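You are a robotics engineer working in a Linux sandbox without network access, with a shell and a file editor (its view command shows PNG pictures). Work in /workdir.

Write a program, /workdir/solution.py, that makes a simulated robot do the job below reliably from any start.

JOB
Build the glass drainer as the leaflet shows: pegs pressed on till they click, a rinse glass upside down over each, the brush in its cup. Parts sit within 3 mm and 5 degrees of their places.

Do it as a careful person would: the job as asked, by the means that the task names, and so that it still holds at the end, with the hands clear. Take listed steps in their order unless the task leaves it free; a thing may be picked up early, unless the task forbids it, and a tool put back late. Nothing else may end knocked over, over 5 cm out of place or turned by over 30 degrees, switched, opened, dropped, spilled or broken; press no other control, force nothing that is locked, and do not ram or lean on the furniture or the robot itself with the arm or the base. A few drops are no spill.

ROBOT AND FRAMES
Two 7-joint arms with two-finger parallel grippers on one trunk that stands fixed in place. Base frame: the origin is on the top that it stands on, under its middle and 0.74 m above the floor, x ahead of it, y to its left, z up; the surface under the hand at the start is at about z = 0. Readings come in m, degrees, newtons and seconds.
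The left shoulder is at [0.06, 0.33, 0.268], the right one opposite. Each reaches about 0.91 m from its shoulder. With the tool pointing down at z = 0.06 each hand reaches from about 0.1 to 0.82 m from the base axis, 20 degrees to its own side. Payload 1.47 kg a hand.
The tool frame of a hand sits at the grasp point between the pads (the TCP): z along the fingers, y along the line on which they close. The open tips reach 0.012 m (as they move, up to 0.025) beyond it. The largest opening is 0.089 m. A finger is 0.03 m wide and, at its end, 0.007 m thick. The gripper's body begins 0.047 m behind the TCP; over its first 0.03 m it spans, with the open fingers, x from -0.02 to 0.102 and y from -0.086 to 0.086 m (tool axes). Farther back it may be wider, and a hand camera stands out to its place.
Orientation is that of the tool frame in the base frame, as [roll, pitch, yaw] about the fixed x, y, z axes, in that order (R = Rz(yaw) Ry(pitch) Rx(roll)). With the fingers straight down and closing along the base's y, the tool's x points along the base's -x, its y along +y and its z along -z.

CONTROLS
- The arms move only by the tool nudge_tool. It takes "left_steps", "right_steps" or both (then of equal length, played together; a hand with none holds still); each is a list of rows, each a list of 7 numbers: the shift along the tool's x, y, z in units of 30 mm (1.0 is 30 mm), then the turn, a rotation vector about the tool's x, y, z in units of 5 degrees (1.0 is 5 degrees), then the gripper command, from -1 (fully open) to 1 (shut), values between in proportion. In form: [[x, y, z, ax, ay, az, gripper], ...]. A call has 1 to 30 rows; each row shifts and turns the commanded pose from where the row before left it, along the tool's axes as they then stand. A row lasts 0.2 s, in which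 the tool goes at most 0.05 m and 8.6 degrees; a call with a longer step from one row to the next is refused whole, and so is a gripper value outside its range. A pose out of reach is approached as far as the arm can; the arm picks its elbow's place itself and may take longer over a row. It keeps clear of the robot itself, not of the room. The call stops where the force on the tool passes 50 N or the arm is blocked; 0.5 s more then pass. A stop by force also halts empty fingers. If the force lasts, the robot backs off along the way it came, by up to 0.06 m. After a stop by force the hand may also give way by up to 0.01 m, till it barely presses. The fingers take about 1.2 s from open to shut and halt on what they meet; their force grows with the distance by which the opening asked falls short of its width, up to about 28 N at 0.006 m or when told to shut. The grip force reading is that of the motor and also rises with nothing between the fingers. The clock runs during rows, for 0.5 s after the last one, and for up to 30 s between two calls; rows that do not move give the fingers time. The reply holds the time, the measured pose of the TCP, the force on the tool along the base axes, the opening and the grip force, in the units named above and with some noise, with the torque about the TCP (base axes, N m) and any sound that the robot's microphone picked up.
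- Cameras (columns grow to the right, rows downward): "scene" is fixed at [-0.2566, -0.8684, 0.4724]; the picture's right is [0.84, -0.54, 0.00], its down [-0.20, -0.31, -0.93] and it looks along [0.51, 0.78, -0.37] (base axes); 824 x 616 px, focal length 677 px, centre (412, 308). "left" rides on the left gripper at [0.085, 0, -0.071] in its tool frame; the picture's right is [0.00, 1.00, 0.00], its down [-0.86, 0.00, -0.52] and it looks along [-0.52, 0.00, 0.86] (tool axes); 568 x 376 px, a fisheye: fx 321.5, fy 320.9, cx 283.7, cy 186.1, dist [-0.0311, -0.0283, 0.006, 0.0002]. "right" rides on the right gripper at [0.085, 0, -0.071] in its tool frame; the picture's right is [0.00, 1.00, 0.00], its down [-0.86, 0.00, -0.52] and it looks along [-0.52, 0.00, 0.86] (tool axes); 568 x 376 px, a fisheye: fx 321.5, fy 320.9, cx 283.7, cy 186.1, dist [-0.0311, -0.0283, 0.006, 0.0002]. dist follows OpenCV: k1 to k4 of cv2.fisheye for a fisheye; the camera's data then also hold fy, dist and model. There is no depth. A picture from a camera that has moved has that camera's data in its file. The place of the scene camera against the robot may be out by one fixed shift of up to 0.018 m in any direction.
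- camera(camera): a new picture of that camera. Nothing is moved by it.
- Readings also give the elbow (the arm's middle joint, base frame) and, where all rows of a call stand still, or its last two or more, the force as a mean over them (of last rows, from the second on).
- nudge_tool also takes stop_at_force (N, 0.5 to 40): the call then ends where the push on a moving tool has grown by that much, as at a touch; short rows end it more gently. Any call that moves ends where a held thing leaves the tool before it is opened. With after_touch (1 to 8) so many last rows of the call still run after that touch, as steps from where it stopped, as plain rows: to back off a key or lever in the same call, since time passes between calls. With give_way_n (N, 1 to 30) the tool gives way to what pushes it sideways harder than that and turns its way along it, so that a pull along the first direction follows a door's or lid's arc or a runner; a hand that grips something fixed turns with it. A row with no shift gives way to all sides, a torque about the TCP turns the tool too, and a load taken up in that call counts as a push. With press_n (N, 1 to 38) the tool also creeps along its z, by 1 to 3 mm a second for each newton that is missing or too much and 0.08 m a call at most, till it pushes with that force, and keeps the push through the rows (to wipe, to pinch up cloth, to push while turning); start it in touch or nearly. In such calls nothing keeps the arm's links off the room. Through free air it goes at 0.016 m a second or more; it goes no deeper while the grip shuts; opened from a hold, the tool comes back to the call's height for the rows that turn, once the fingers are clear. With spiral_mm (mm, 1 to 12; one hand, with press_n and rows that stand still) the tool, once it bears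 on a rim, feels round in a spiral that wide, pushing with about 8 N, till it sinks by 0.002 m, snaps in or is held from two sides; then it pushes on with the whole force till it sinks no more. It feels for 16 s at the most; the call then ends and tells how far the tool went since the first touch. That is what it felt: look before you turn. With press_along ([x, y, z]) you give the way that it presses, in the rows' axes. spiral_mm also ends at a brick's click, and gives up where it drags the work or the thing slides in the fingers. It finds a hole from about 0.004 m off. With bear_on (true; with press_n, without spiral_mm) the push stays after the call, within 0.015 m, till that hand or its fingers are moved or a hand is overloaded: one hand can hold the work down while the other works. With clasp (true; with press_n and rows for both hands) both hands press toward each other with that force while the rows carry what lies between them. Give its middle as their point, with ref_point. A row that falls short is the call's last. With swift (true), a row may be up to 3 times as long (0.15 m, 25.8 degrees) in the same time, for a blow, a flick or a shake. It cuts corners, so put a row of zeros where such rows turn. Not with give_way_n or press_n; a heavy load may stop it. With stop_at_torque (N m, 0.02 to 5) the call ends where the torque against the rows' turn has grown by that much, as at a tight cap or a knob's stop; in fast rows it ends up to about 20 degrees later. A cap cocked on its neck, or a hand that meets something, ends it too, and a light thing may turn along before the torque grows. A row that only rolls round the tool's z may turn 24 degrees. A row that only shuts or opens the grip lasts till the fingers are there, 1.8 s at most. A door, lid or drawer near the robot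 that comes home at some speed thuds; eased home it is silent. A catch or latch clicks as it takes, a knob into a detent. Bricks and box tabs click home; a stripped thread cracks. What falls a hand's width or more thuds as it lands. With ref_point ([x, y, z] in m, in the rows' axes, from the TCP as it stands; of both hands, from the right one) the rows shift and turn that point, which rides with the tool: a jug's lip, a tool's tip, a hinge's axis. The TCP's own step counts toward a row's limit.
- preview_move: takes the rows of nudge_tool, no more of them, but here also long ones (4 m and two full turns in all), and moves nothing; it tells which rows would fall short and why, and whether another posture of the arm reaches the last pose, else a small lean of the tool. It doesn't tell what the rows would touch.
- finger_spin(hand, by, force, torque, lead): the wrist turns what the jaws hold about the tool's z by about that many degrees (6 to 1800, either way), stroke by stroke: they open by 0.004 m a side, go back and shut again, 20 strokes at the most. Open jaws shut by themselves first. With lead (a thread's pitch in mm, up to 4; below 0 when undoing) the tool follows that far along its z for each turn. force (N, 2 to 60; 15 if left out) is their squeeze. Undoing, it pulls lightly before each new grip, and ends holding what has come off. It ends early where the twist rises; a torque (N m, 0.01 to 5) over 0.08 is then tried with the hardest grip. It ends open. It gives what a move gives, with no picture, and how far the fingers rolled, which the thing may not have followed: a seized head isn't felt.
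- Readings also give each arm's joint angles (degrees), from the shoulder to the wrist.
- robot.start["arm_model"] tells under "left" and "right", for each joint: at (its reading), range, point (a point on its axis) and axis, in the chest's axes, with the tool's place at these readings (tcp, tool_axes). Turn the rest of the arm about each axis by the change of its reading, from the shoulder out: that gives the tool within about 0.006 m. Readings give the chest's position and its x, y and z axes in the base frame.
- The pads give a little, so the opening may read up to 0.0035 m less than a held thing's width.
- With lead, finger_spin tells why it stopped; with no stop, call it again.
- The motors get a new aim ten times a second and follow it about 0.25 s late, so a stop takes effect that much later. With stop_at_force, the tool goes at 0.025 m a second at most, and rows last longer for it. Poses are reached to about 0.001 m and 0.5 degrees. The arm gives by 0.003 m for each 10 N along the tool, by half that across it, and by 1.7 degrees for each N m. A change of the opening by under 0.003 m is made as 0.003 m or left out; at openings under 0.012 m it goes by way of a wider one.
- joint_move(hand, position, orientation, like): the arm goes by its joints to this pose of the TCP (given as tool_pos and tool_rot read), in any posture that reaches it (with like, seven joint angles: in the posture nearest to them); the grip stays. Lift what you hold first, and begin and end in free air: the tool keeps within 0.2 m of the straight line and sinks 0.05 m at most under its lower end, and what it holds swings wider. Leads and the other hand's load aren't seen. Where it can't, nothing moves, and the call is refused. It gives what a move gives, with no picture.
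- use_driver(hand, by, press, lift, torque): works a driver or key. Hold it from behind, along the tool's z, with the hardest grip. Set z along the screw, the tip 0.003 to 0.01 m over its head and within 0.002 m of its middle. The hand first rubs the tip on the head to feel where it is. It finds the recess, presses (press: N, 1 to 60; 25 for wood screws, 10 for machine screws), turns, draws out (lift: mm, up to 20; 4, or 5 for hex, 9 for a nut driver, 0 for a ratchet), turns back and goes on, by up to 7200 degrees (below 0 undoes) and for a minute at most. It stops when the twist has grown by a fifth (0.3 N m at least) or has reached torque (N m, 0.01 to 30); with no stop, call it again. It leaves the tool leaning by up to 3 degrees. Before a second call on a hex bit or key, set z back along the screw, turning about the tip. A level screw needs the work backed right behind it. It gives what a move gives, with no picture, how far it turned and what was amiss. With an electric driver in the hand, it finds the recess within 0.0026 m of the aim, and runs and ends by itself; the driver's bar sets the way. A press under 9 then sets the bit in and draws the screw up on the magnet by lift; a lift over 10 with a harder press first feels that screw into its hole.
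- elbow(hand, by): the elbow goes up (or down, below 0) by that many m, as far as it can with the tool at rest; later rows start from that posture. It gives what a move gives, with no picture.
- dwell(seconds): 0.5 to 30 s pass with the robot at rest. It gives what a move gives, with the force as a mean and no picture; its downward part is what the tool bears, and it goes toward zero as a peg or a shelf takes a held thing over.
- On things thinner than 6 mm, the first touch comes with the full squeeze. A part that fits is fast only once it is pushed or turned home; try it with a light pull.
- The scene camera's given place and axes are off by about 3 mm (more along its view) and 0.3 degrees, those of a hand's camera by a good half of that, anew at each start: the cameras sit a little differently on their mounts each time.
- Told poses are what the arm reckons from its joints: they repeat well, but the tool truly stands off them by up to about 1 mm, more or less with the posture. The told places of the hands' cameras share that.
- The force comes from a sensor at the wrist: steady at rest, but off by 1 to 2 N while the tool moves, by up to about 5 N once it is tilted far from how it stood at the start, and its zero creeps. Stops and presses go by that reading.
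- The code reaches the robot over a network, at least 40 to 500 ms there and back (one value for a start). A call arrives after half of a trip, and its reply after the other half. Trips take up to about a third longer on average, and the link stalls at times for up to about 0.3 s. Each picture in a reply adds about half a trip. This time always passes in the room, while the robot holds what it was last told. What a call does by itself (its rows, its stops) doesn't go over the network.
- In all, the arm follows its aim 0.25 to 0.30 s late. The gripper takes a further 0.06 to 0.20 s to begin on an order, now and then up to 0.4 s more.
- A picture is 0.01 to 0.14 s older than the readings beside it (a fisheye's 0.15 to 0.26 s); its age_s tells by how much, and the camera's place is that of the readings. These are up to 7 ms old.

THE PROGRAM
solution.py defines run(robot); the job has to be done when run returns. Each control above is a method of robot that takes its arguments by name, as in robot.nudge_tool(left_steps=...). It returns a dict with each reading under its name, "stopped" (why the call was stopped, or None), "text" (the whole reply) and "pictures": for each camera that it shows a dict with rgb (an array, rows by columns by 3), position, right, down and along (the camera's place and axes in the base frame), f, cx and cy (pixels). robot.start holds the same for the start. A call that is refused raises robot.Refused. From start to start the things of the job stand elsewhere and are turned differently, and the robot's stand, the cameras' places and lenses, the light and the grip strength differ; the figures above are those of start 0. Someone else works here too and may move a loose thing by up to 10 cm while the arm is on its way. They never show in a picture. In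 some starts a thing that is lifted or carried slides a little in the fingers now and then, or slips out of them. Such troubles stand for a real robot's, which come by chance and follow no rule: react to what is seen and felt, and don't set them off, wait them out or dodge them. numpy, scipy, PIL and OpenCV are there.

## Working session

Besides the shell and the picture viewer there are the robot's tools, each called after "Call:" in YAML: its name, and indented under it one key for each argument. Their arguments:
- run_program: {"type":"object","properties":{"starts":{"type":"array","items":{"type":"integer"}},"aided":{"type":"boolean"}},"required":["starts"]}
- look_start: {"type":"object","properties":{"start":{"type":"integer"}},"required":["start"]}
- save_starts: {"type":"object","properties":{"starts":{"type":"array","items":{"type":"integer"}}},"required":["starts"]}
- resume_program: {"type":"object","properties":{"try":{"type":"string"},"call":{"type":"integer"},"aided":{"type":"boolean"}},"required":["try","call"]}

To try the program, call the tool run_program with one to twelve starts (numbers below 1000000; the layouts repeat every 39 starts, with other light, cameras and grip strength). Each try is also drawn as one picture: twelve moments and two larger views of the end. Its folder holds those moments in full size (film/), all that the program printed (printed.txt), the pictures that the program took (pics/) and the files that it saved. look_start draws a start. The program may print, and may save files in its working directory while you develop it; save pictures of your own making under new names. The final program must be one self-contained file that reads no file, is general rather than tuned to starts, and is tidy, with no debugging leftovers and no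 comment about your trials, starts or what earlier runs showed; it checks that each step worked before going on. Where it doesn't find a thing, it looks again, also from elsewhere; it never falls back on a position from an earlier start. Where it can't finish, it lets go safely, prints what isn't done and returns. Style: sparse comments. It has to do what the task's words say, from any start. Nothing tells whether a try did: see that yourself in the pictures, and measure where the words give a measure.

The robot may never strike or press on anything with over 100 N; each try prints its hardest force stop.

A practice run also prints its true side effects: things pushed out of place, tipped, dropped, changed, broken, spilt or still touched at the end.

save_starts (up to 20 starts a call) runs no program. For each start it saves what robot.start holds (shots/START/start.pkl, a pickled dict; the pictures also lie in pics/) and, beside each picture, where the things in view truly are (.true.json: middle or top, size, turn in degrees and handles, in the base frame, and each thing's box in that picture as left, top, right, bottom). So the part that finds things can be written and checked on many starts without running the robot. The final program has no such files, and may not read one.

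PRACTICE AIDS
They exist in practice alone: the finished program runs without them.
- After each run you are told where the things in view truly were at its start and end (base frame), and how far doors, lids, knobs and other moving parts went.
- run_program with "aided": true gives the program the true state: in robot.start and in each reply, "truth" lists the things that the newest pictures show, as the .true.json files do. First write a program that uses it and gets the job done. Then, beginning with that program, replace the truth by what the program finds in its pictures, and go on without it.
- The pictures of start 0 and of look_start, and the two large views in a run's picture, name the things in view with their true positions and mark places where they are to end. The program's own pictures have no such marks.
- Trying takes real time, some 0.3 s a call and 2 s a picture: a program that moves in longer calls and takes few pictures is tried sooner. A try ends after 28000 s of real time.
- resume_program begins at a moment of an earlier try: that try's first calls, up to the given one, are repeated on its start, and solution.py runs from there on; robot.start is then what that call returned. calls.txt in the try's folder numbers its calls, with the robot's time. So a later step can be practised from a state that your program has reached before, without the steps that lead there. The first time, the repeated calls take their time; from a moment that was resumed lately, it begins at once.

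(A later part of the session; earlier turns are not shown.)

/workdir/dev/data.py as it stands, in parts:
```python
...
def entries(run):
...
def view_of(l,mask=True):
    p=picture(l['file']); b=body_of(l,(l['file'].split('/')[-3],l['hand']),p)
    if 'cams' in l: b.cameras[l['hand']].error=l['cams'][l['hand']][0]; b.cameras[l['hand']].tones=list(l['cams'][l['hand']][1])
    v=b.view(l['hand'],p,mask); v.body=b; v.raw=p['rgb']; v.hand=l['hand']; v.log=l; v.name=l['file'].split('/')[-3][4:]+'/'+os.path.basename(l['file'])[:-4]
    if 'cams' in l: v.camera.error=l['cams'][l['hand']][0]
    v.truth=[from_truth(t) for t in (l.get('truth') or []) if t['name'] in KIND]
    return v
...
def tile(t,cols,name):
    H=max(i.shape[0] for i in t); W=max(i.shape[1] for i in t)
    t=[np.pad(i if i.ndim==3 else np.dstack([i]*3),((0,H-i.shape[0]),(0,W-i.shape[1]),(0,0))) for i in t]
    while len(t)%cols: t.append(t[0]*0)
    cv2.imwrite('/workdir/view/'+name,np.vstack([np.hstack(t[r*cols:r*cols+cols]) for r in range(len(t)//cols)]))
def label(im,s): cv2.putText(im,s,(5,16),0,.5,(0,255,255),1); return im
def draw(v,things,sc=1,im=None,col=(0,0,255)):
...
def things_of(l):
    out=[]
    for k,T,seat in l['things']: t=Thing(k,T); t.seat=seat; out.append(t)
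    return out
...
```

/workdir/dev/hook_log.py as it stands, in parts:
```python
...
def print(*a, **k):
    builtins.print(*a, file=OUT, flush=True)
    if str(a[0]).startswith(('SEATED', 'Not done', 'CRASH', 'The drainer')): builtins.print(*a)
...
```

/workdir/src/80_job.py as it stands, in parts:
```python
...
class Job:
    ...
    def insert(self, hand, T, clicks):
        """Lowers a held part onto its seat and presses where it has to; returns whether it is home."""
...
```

```bash
cd /workdir; for s in 24 25 26; do echo "=== $s"; grep -A14 'TEST DROP' runs/023_start$s/dev.txt | grep -vE 'POSTURE|lowered|hold|nudge|base moved' | cut -c1-230; done
```

```text
=== 24
TEST DROP ('peg', 2) [0.    0.016 0.   ]
MISHAP the peg slipped from the left hand
#149 searched study [('base', [0.31, -0.251, 0.009], np.False_, 'err[-0.2, -1.0, -15.0] -0.0deg'), ('peg', [0.284, -0.218, 0.04], np.True_, 'err[0.9, -1.5, 0.5] tilt 103/103')]
== #149 t271 advance ('peg', 2)
MISHAP no peg was found that can be brought to the base
  #158 inspect match 0.92 err[0.7, 0.2, -15.0] -0.1deg
#169 searched study [('base', [0.31, -0.251, 0.009], np.False_, 'err[0.2, -0.7, -15.0] -0.1deg'), ('peg', [0.284, -0.219, 0.04], np.True_, 'err[0.9, -1.7, 0.9] tilt 102/103')]
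#184 searched study [('peg', [0.047, -0.116, 0.014], np.False_, 'err[0.5, -1.5, 0.3] tilt 102/102')]
== #184 t339 advance ('peg', 2)
MISHAP no peg was found that can be brought to the base
  #195 inspect match 0.91 err[1.0, 0.5, -15.0] -0.1deg
#205 searched study [('base', [0.311, -0.251, 0.009], np.False_, 'err[0.5, -1.0, -15.0] -0.1deg'), ('peg', [0.284, -0.219, 0.04], np.True_, 'err[0.8, -1.6, 0.6] tilt 103/103')]
== #205 t380 advance ('peg', 2)
MISHAP no peg was found that can be brought to the base
=== 25
TEST DROP ('peg', 2) [-0.016  0.023  0.   ]
MISHAP the peg slipped from the left hand
#158 searched study [('base', [0.396, 0.241, 0.009], np.False_, 'err[-0.4, -0.3, -15.0] 0.0deg'), ('peg', [0.375, 0.21, 0.04], np.True_, 'err[-0.4, -0.5, -0.2] tilt 103/103')]
== #158 t277 advance ('peg', 2)
MISHAP no peg was found that can be brought to the base
#170 searched study [('base', [0.396, 0.241, 0.009], np.False_, 'err[-0.4, -0.3, -15.0] 0.0deg'), ('peg', [0.374, 0.211, 0.04], np.True_, 'err[-0.6, -0.5, -0.1] tilt 103/103')]
== #170 t299 advance ('peg', 2)
MISHAP no peg was found that can be brought to the base
  #179 inspect match 0.95 err[1.0, 0.1, -15.0] 0.1deg
#185 searched 2 ba[0.395,0.24] gl[0.402,0.474] le[0.568,0.033] gl[0.263,0.038] gl[0.137,-0.0] br[0.197,-0.086] pe[0.395,0.092] pe[0.374,0.211] pe[0.707,0.332] missing []
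#195 searched study [('base', [0.395, 0.24, 0.009], np.False_, 'err[-0.6, -0.8, -15.0] 0.1deg'), ('peg', [0.375, 0.21, 0.04], np.True_, 'err[-0.4, -0.6, -0.3] tilt 103/103')]
== #195 t342 advance ('peg', 2)
MISHAP no peg was found that can be brought to the base
  #204 inspect match 0.96 err[0.4, -0.1, -15.0] 0.1deg
=== 26
TEST DROP ('peg', 2) [0.062 0.015 0.   ]
MISHAP the peg slipped from the left hand
== #139 t318 advance ('peg', 2)
  way left peg [0.475 0.079 0.014] tilt 0 stop [ 0.22 -0.13] cost 3.0
  #144 confirm peg ev 0.95 moved 0.6 0.4deg err[0.2, -0.7, 0.3] tilt 102/102
  #147 confirm peg ev 0.95 moved 0.4 0.1deg err[0.6, -0.7, 0.3] tilt 102/102
  #149 t366 clasp peg 0.0167 [0.488 0.075 0.026]
== #164 t390 advance ('peg', 2)
  way left peg [ 0.24  -0.141  0.014] tilt 25 stop [ 0.24 -0.14] cost 2.9
  #168 confirm peg ev 0.97 moved 0.3 0.1deg err[0.7, -1.3, 0.3] tilt 102/102
  #171 confirm peg ev 0.93 moved 0.8 0.2deg err[1.5, -1.4, 0.3] tilt 102/102
```

```bash
cd /workdir; cat > /tmp/a.py <<'EOF'
import sys,time; sys.path.insert(0,'/workdir/dev')
from data import *
t=[]
for s in (24,25,26):
    L=entries(f'023_start{s}')
    I=[l for l in L if 'inspect' in l['who']]
    for l in I[-2:]+[L[-1]]:
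        v=view_of(l); print(s,l['n'],[(o['centre'],o['tilt']) for o in l['truth'] if 'peg' in o['name'] and o['centre'][2]>.03])
        t.append(label(draw(v,[x for x in things_of(l) if x.kind=='peg']),f'{s} {l["n"]}'))
tile(t,3,'a.png')
EOF
python3 /tmp/a.py
```

```text
24 356 [([0.283, -0.217, 0.039], 103)]
24 359 [([0.283, -0.217, 0.039], 103)]
24 368 [([0.283, -0.217, 0.039], 103)]
25 382 [([0.375, 0.211, 0.04], 103)]
25 385 [([0.375, 0.211, 0.04], 103)]
25 400 [([0.375, 0.211, 0.04], 103)]
26 217 [([0.4, 0.176, 0.04], 103), ([0.362, 0.136, 0.054], 0)]
26 220 [([0.4, 0.176, 0.04], 103), ([0.362, 0.136, 0.054], 0)]
26 320 [([0.4, 0.176, 0.04], 103), ([0.362, 0.136, 0.054], 0)]
```

View /workdir/view/a.png

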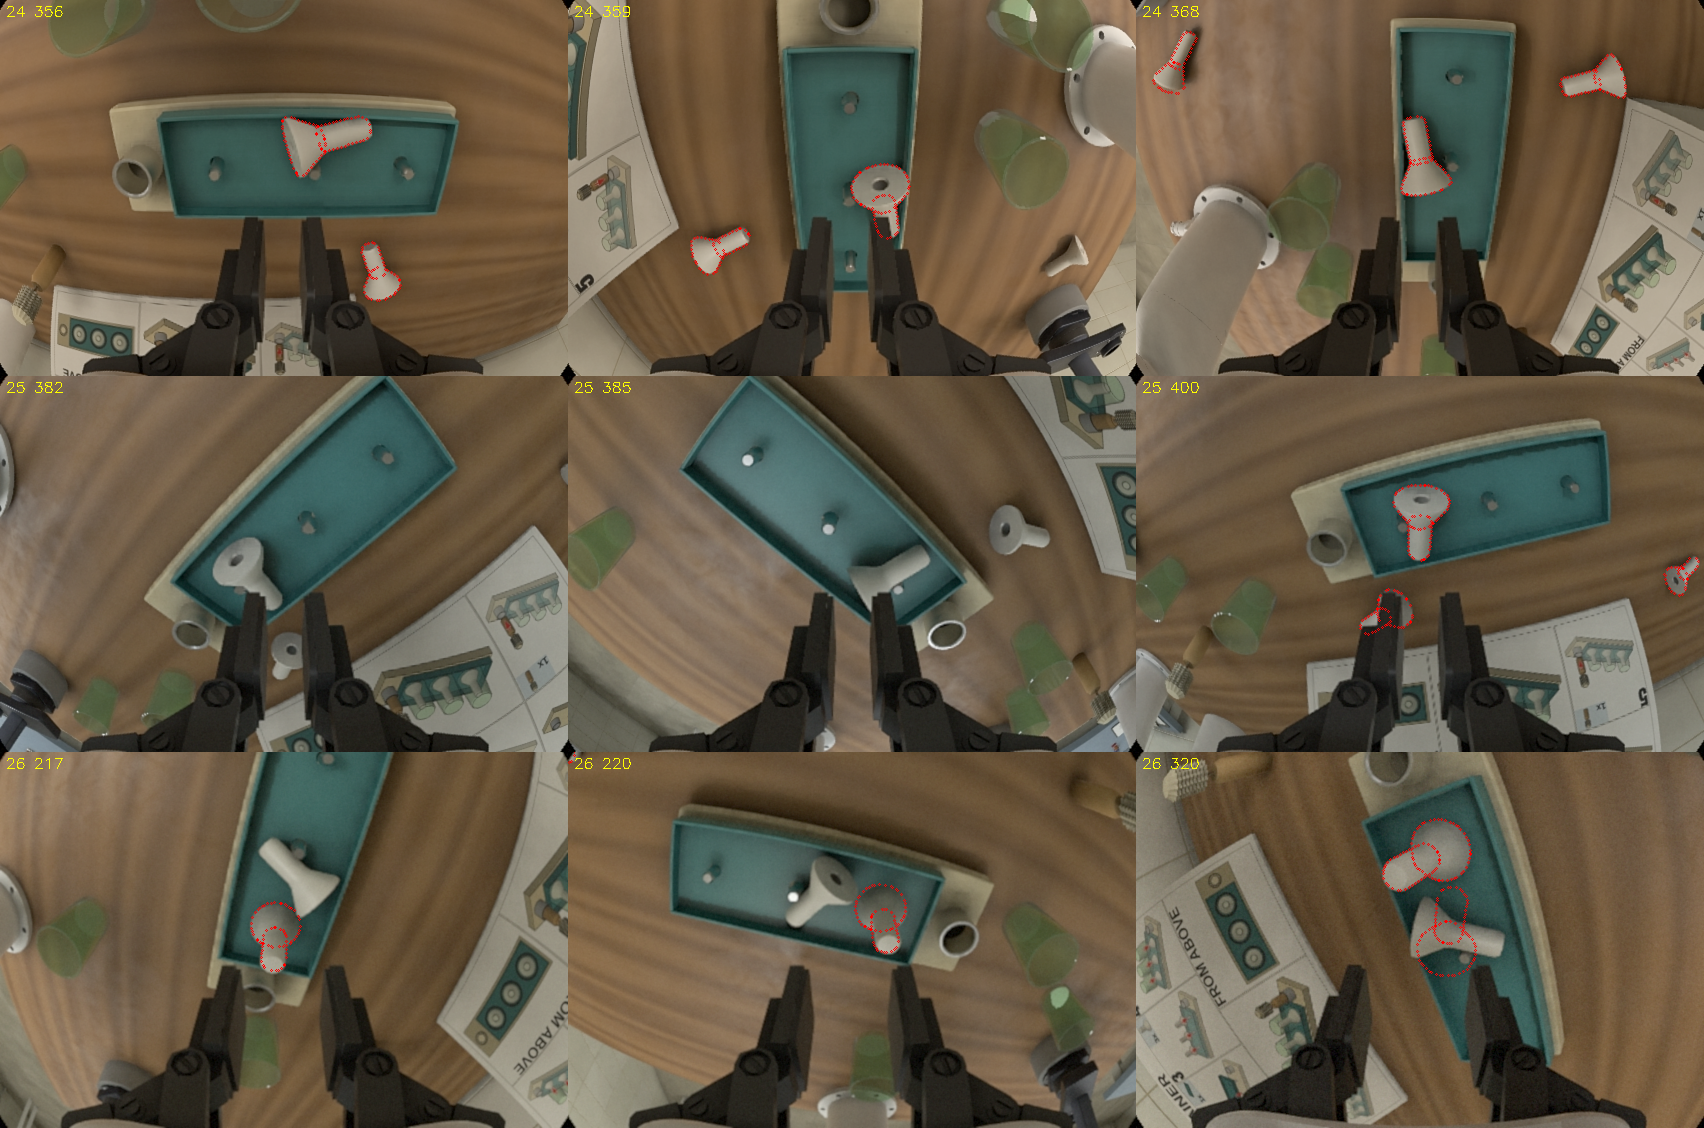

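```bash
cd /workdir; grep -vE 'POSTURE|lowered|nudge|base moved|inspect match|confirm .* ev (0.[6-9]|1)|clasp|inserted True|eased|REFUSED|^==' runs/023_start23/dev.txt | grep -v 'hold .* moved \[-\?0' | cut -c1-200 | sed "s/('base', [^)]*),//; s/np.//g" | sed -n '3,95p'
```

```text
  way left peg [0.561 0.317 0.014] tilt 25 stop [0.4  0.44] cost 2.8
  way left peg [0.399 0.44  0.028] tilt 0  cost 0.9
TEST DROP ('peg', 2) [0.032 0.026 0.   ]
MISHAP the peg slipped from the left hand
#151 searched study [ ('peg', [0.387, 0.168, 0.055], True_, 'err[-0.9, 0.5, 0.6] tilt 0/0')]
  way left peg [0.387 0.168 0.055] tilt 0  cost 1.5
  way left peg [0.558 0.443 0.014] tilt 35 stop [0.42 0.42] cost 3.6
  way left peg [0.42  0.42  0.028] tilt 0  cost 1.2
TEST DROP ('peg', 1) [0.018 0.053 0.   ]
MISHAP the peg slipped from the left hand
#249 searched study [('peg', [0.46, 0.206, 0.047], True_, 'err[-0.7, 1.1, 0.3] tilt 88/88')]
  way right peg [0.46  0.206 0.047] tilt 2 stop [ 0.38 -0.26] cost 8.3
  way right peg [ 0.376 -0.256  0.028] tilt 0  cost 0.9
  way right peg [0.267 0.375 0.014] tilt 15 stop [ 0.38 -0.26] cost 4.9
  way left peg [ 0.378 -0.257  0.028] tilt 0  cost 0.9
TEST DROP ('peg', 0) [-0.057 -0.065  0.   ]
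MISHAP the peg slipped from the left hand
#378 searched study [ ('peg', [0.386, 0.133, 0.04], True_, 'err[-0.2, 0.1, 0.2] tilt 103/103')]
  way left peg [0.386 0.133 0.04 ] tilt 19 stop [ 0.33 -0.2 ] cost 9.9
  way left peg [ 0.301 -0.201  0.014] tilt 25 stop [0.38 0.42] cost 2.8
  way left peg [0.38  0.42  0.028] tilt 0  cost 0.9
  way left glass [ 0.174 -0.12   0.036] tilt 0  cost 0.0
MISHAP the glass is not where it was
  #469 confirm glass ev -0.50 moved 0.0 0.0deg err[-2.6, -6.2, 0.3] tilt 180/0
  way left glass [ 0.177 -0.113  0.036] tilt 0 second cost 0.0
TEST DROP ('glass', 2) [0.068 0.04  0.   ]
MISHAP the glass slipped from the right hand
#535 searched study [('glass', [0.512, 0.087, 0.026], False_, 'err[0.2, 0.0, 0.1] tilt 86/86')]
  way right glass [0.312 0.283 0.036] tilt 0 second cost 0.0
  #556 hold glass moved [1.8, 0.1, -0.6] 0.0deg err[-0.1, -0.1, 0.4] tilt 83/83 was err[-0.6, 1.6, 0.9] tilt 83/83
  way left glass [ 0.231 -0.008  0.036] tilt 0 second cost 0.0
TEST DROP ('glass', 1) [-0.048 -0.049  0.   ]
MISHAP the glass slipped from the right hand
MISHAP the left arm did not get where it was sent
#710 searched 15 ba[0.397,0.17] le[0.624,-0.027] br[0.16,0.155] gl86[0.512,0.087] missing ['glass']
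  way right glass [0.512 0.087 0.026] tilt 0 stop [ 0.23 -0.09] cost 0.1
  way left glass [ 0.26  -0.079  0.026] tilt 0 second cost 0.0
#862 searched 16 ba[0.397,0.17] le[0.622,-0.023] br[0.158,0.158] missing ['glass']
MISHAP no glass was found that can be brought to the base
#957 searched 18 ba[0.395,0.17] le[0.623,-0.027] br[0.161,0.154] missing ['glass']
#965 searched 2 ba[0.395,0.17] le[0.623,-0.027] br[0.161,0.154] gl86[0.354,0.177] missing []
  way right glass [0.354 0.177 0.095] tilt 38 stop [ 0.25 -0.05] cost 4.1
  #972 confirm glass ev -0.00 moved 0.0 0.0deg err[-9.7, 43.2, -17.3] tilt 134/180
  #975 confirm glass ev -0.00 moved 0.0 0.0deg err[-9.7, 43.2, -17.3] tilt 134/180
MISHAP the right fingers did not close on the glass
#1021 searched 6 ba[0.397,0.17] le[0.624,-0.031] br[0.161,0.154] gl86[0.322,0.046] missing []
#1031 searched study []
  way right glass [0.364 0.134 0.112] tilt 1  cost 0.0
  #1045 confirm glass ev 0.59 moved 1.0 1.8deg err[0.2, -0.0, 0.4] tilt 179/180
  inserted False 76.4
  inserted False 79.0
  inserted False 72.9
  inserted False 76.2
  inserted False 76.2
MISHAP the glass did not go home
MISHAP the right arm met something under the glass
MISHAP the right arm met something under the glass
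MISHAP the right arm met something under the glass
MISHAP the right arm met something under the glass
MISHAP the right arm met something under the glass
MISHAP the right arm met something under the glass
MISHAP the right arm met something under the glass
MISHAP the right arm met something under the glass
MISHAP the right arm met something under the glass
MISHAP the right arm met something under the glass
MISHAP the right arm met something under the glass
MISHAP the right arm met something under the glass
Not done: glass 3, brush 1 (the right arm met something under the glass)
SEATED 6 calls 1183 pictures 195 wall 3923 cpu 391
```

```bash
cd /workdir; cat > /tmp/a.py <<'EOF'
import sys,time; sys.path.insert(0,'/workdir/dev')
from data import *
t=[]
L=entries('023_start23')
print([(l['n'],l['who'][2]) for l in L if 615<l['n']<665 or 1030<l['n']<1100])
want=[l for l in L if l['n']==469]+[l for l in L if 'inspect' in l['who'] and 615<l['n']<680][:2]+[l for l in L if l['n'] in (965,972,1045)]+[l for l in L if l['n']>1050 and 'check_hold' in l['who']][:2]+[L[-1]]
for l in want:
        v=view_of(l); print(l['n'],[(o['centre'],o['tilt']) for o in l['truth'] if 'glass' in o['name'] and 'rinse' in o['name']])
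        t.append(label(draw(v,[x for x in things_of(l) if x.kind=='glass']),f'{l["n"]}'))
tile(t,3,'a.png')
EOF
python3 /tmp/a.py;  grep -A12 '#1045 confirm' runs/023_start23/dev.txt | cut -c1-250
```

```text
[(629, 'recover'), (632, 'inspect'), (635, 'inspect'), (638, 'explore'), (641, 'explore'), (645, 'explore'), (649, 'explore'), (653, 'explore'), (657, 'explore'), (661, 'explore'), (1031, 'study'), (1045, 'take'), (1048, 'take'), (1056, 'advance'), (1063, 'advance'), (1070, 'advance'), (1077, 'advance'), (1084, 'advance'), (1096, 'put_away')]
469 [([0.311, 0.283, 0.036], 0), ([0.177, -0.114, 0.036], 0), ([0.231, -0.008, 0.036], 0)]
632 [([0.363, 0.137, 0.062], 180), ([0.512, 0.087, 0.026], 86), ([0.363, 0.137, 0.112], 180)]
635 [([0.363, 0.137, 0.062], 180), ([0.512, 0.087, 0.026], 86), ([0.363, 0.137, 0.112], 180)]
965 [([0.364, 0.134, 0.062], 180), ([0.411, 0.184, 0.062], 180), ([0.364, 0.134, 0.112], 180)]
972 [([0.364, 0.134, 0.062], 180), ([0.411, 0.184, 0.062], 180), ([0.364, 0.134, 0.112], 180)]
1045 [([0.364, 0.134, 0.062], 180), ([0.411, 0.184, 0.062], 180), ([0.364, 0.134, 0.112], 180)]
1056 [([0.429, 0.203, 0.115], 130), ([0.403, 0.177, 0.065], 172), ([0.456, 0.23, 0.146], 130)]
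1063 [([0.43, 0.206, 0.119], 124), ([0.403, 0.178, 0.065], 173), ([0.459, 0.235, 0.147], 124)]
1177 [([0.157, -0.002, 0.059], 135), ([0.411, 0.184, 0.062], 180), ([0.193, 0.0, 0.093], 134)]
  #1045 confirm glass ev 0.59 moved 1.0 1.8deg err[0.2, -0.0, 0.4] tilt 179/180
  #1048 confirm glass ev 0.65 moved 0.7 1.8deg err[0.5, -0.2, 0.4] tilt 178/180
  #1050 t2308 clasp glass 0.0498 [0.364 0.134 0.144]
  #1056 hold glass moved [0.0, 0.0, 0.0] 0.0deg err[6.0, 5.6, 0.6] tilt 180/130 was err[6.0, 5.6, 0.6] tilt 180/130
  #1056 base moved [0.6, 0.3, 0.0] 0.1deg match 0.83 err[-0.1, 0.8, -15.0] 0.1deg
#1058 t2321 nudge r lower<insert {'stop_at_force': 4} p[0.4621, 0.235, 0.1774] F[-0.1, 1.0, -1.5] w0.049 stopped in row 2 (right hand): touch
  lowered 85.3
#1059 t2325 nudge r insert<seat {'press_n': 7} p[0.463, 0.2353, 0.1758] F[2.4, 3.3, 5.0] w0.049 
#1060 t2331 nudge r insert<seat {'press_n': 8, 'spiral_mm': 4} p[0.4663, 0.242, 0.1685] F[-0.4, 0.3, -1.6] w0.049 the right tool went since the first touch: [0.0033, 0.0063, -0.0071] stopped in row 3 (right hand): it sank and bears again, or is held 
  inserted False 76.4
  #1063 hold glass moved [0.0, 0.0, 0.0] 0.0deg err[7.0, 6.8, -0.0] tilt 180/124 was err[7.0, 6.8, -0.0] tilt 180/124
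  #1063 base moved [0.1, 0.0, 0.0] 0.1deg match 0.82 err[0.0, 0.8, -15.0] -0.0deg
#1065 t2338 nudge r lower<insert {'stop_at_force': 4} p[0.4609, 0.2339, 0.178] F[0.4, 1.5, -0.9] w0.049 stopped in row 2 (right hand): touch
```

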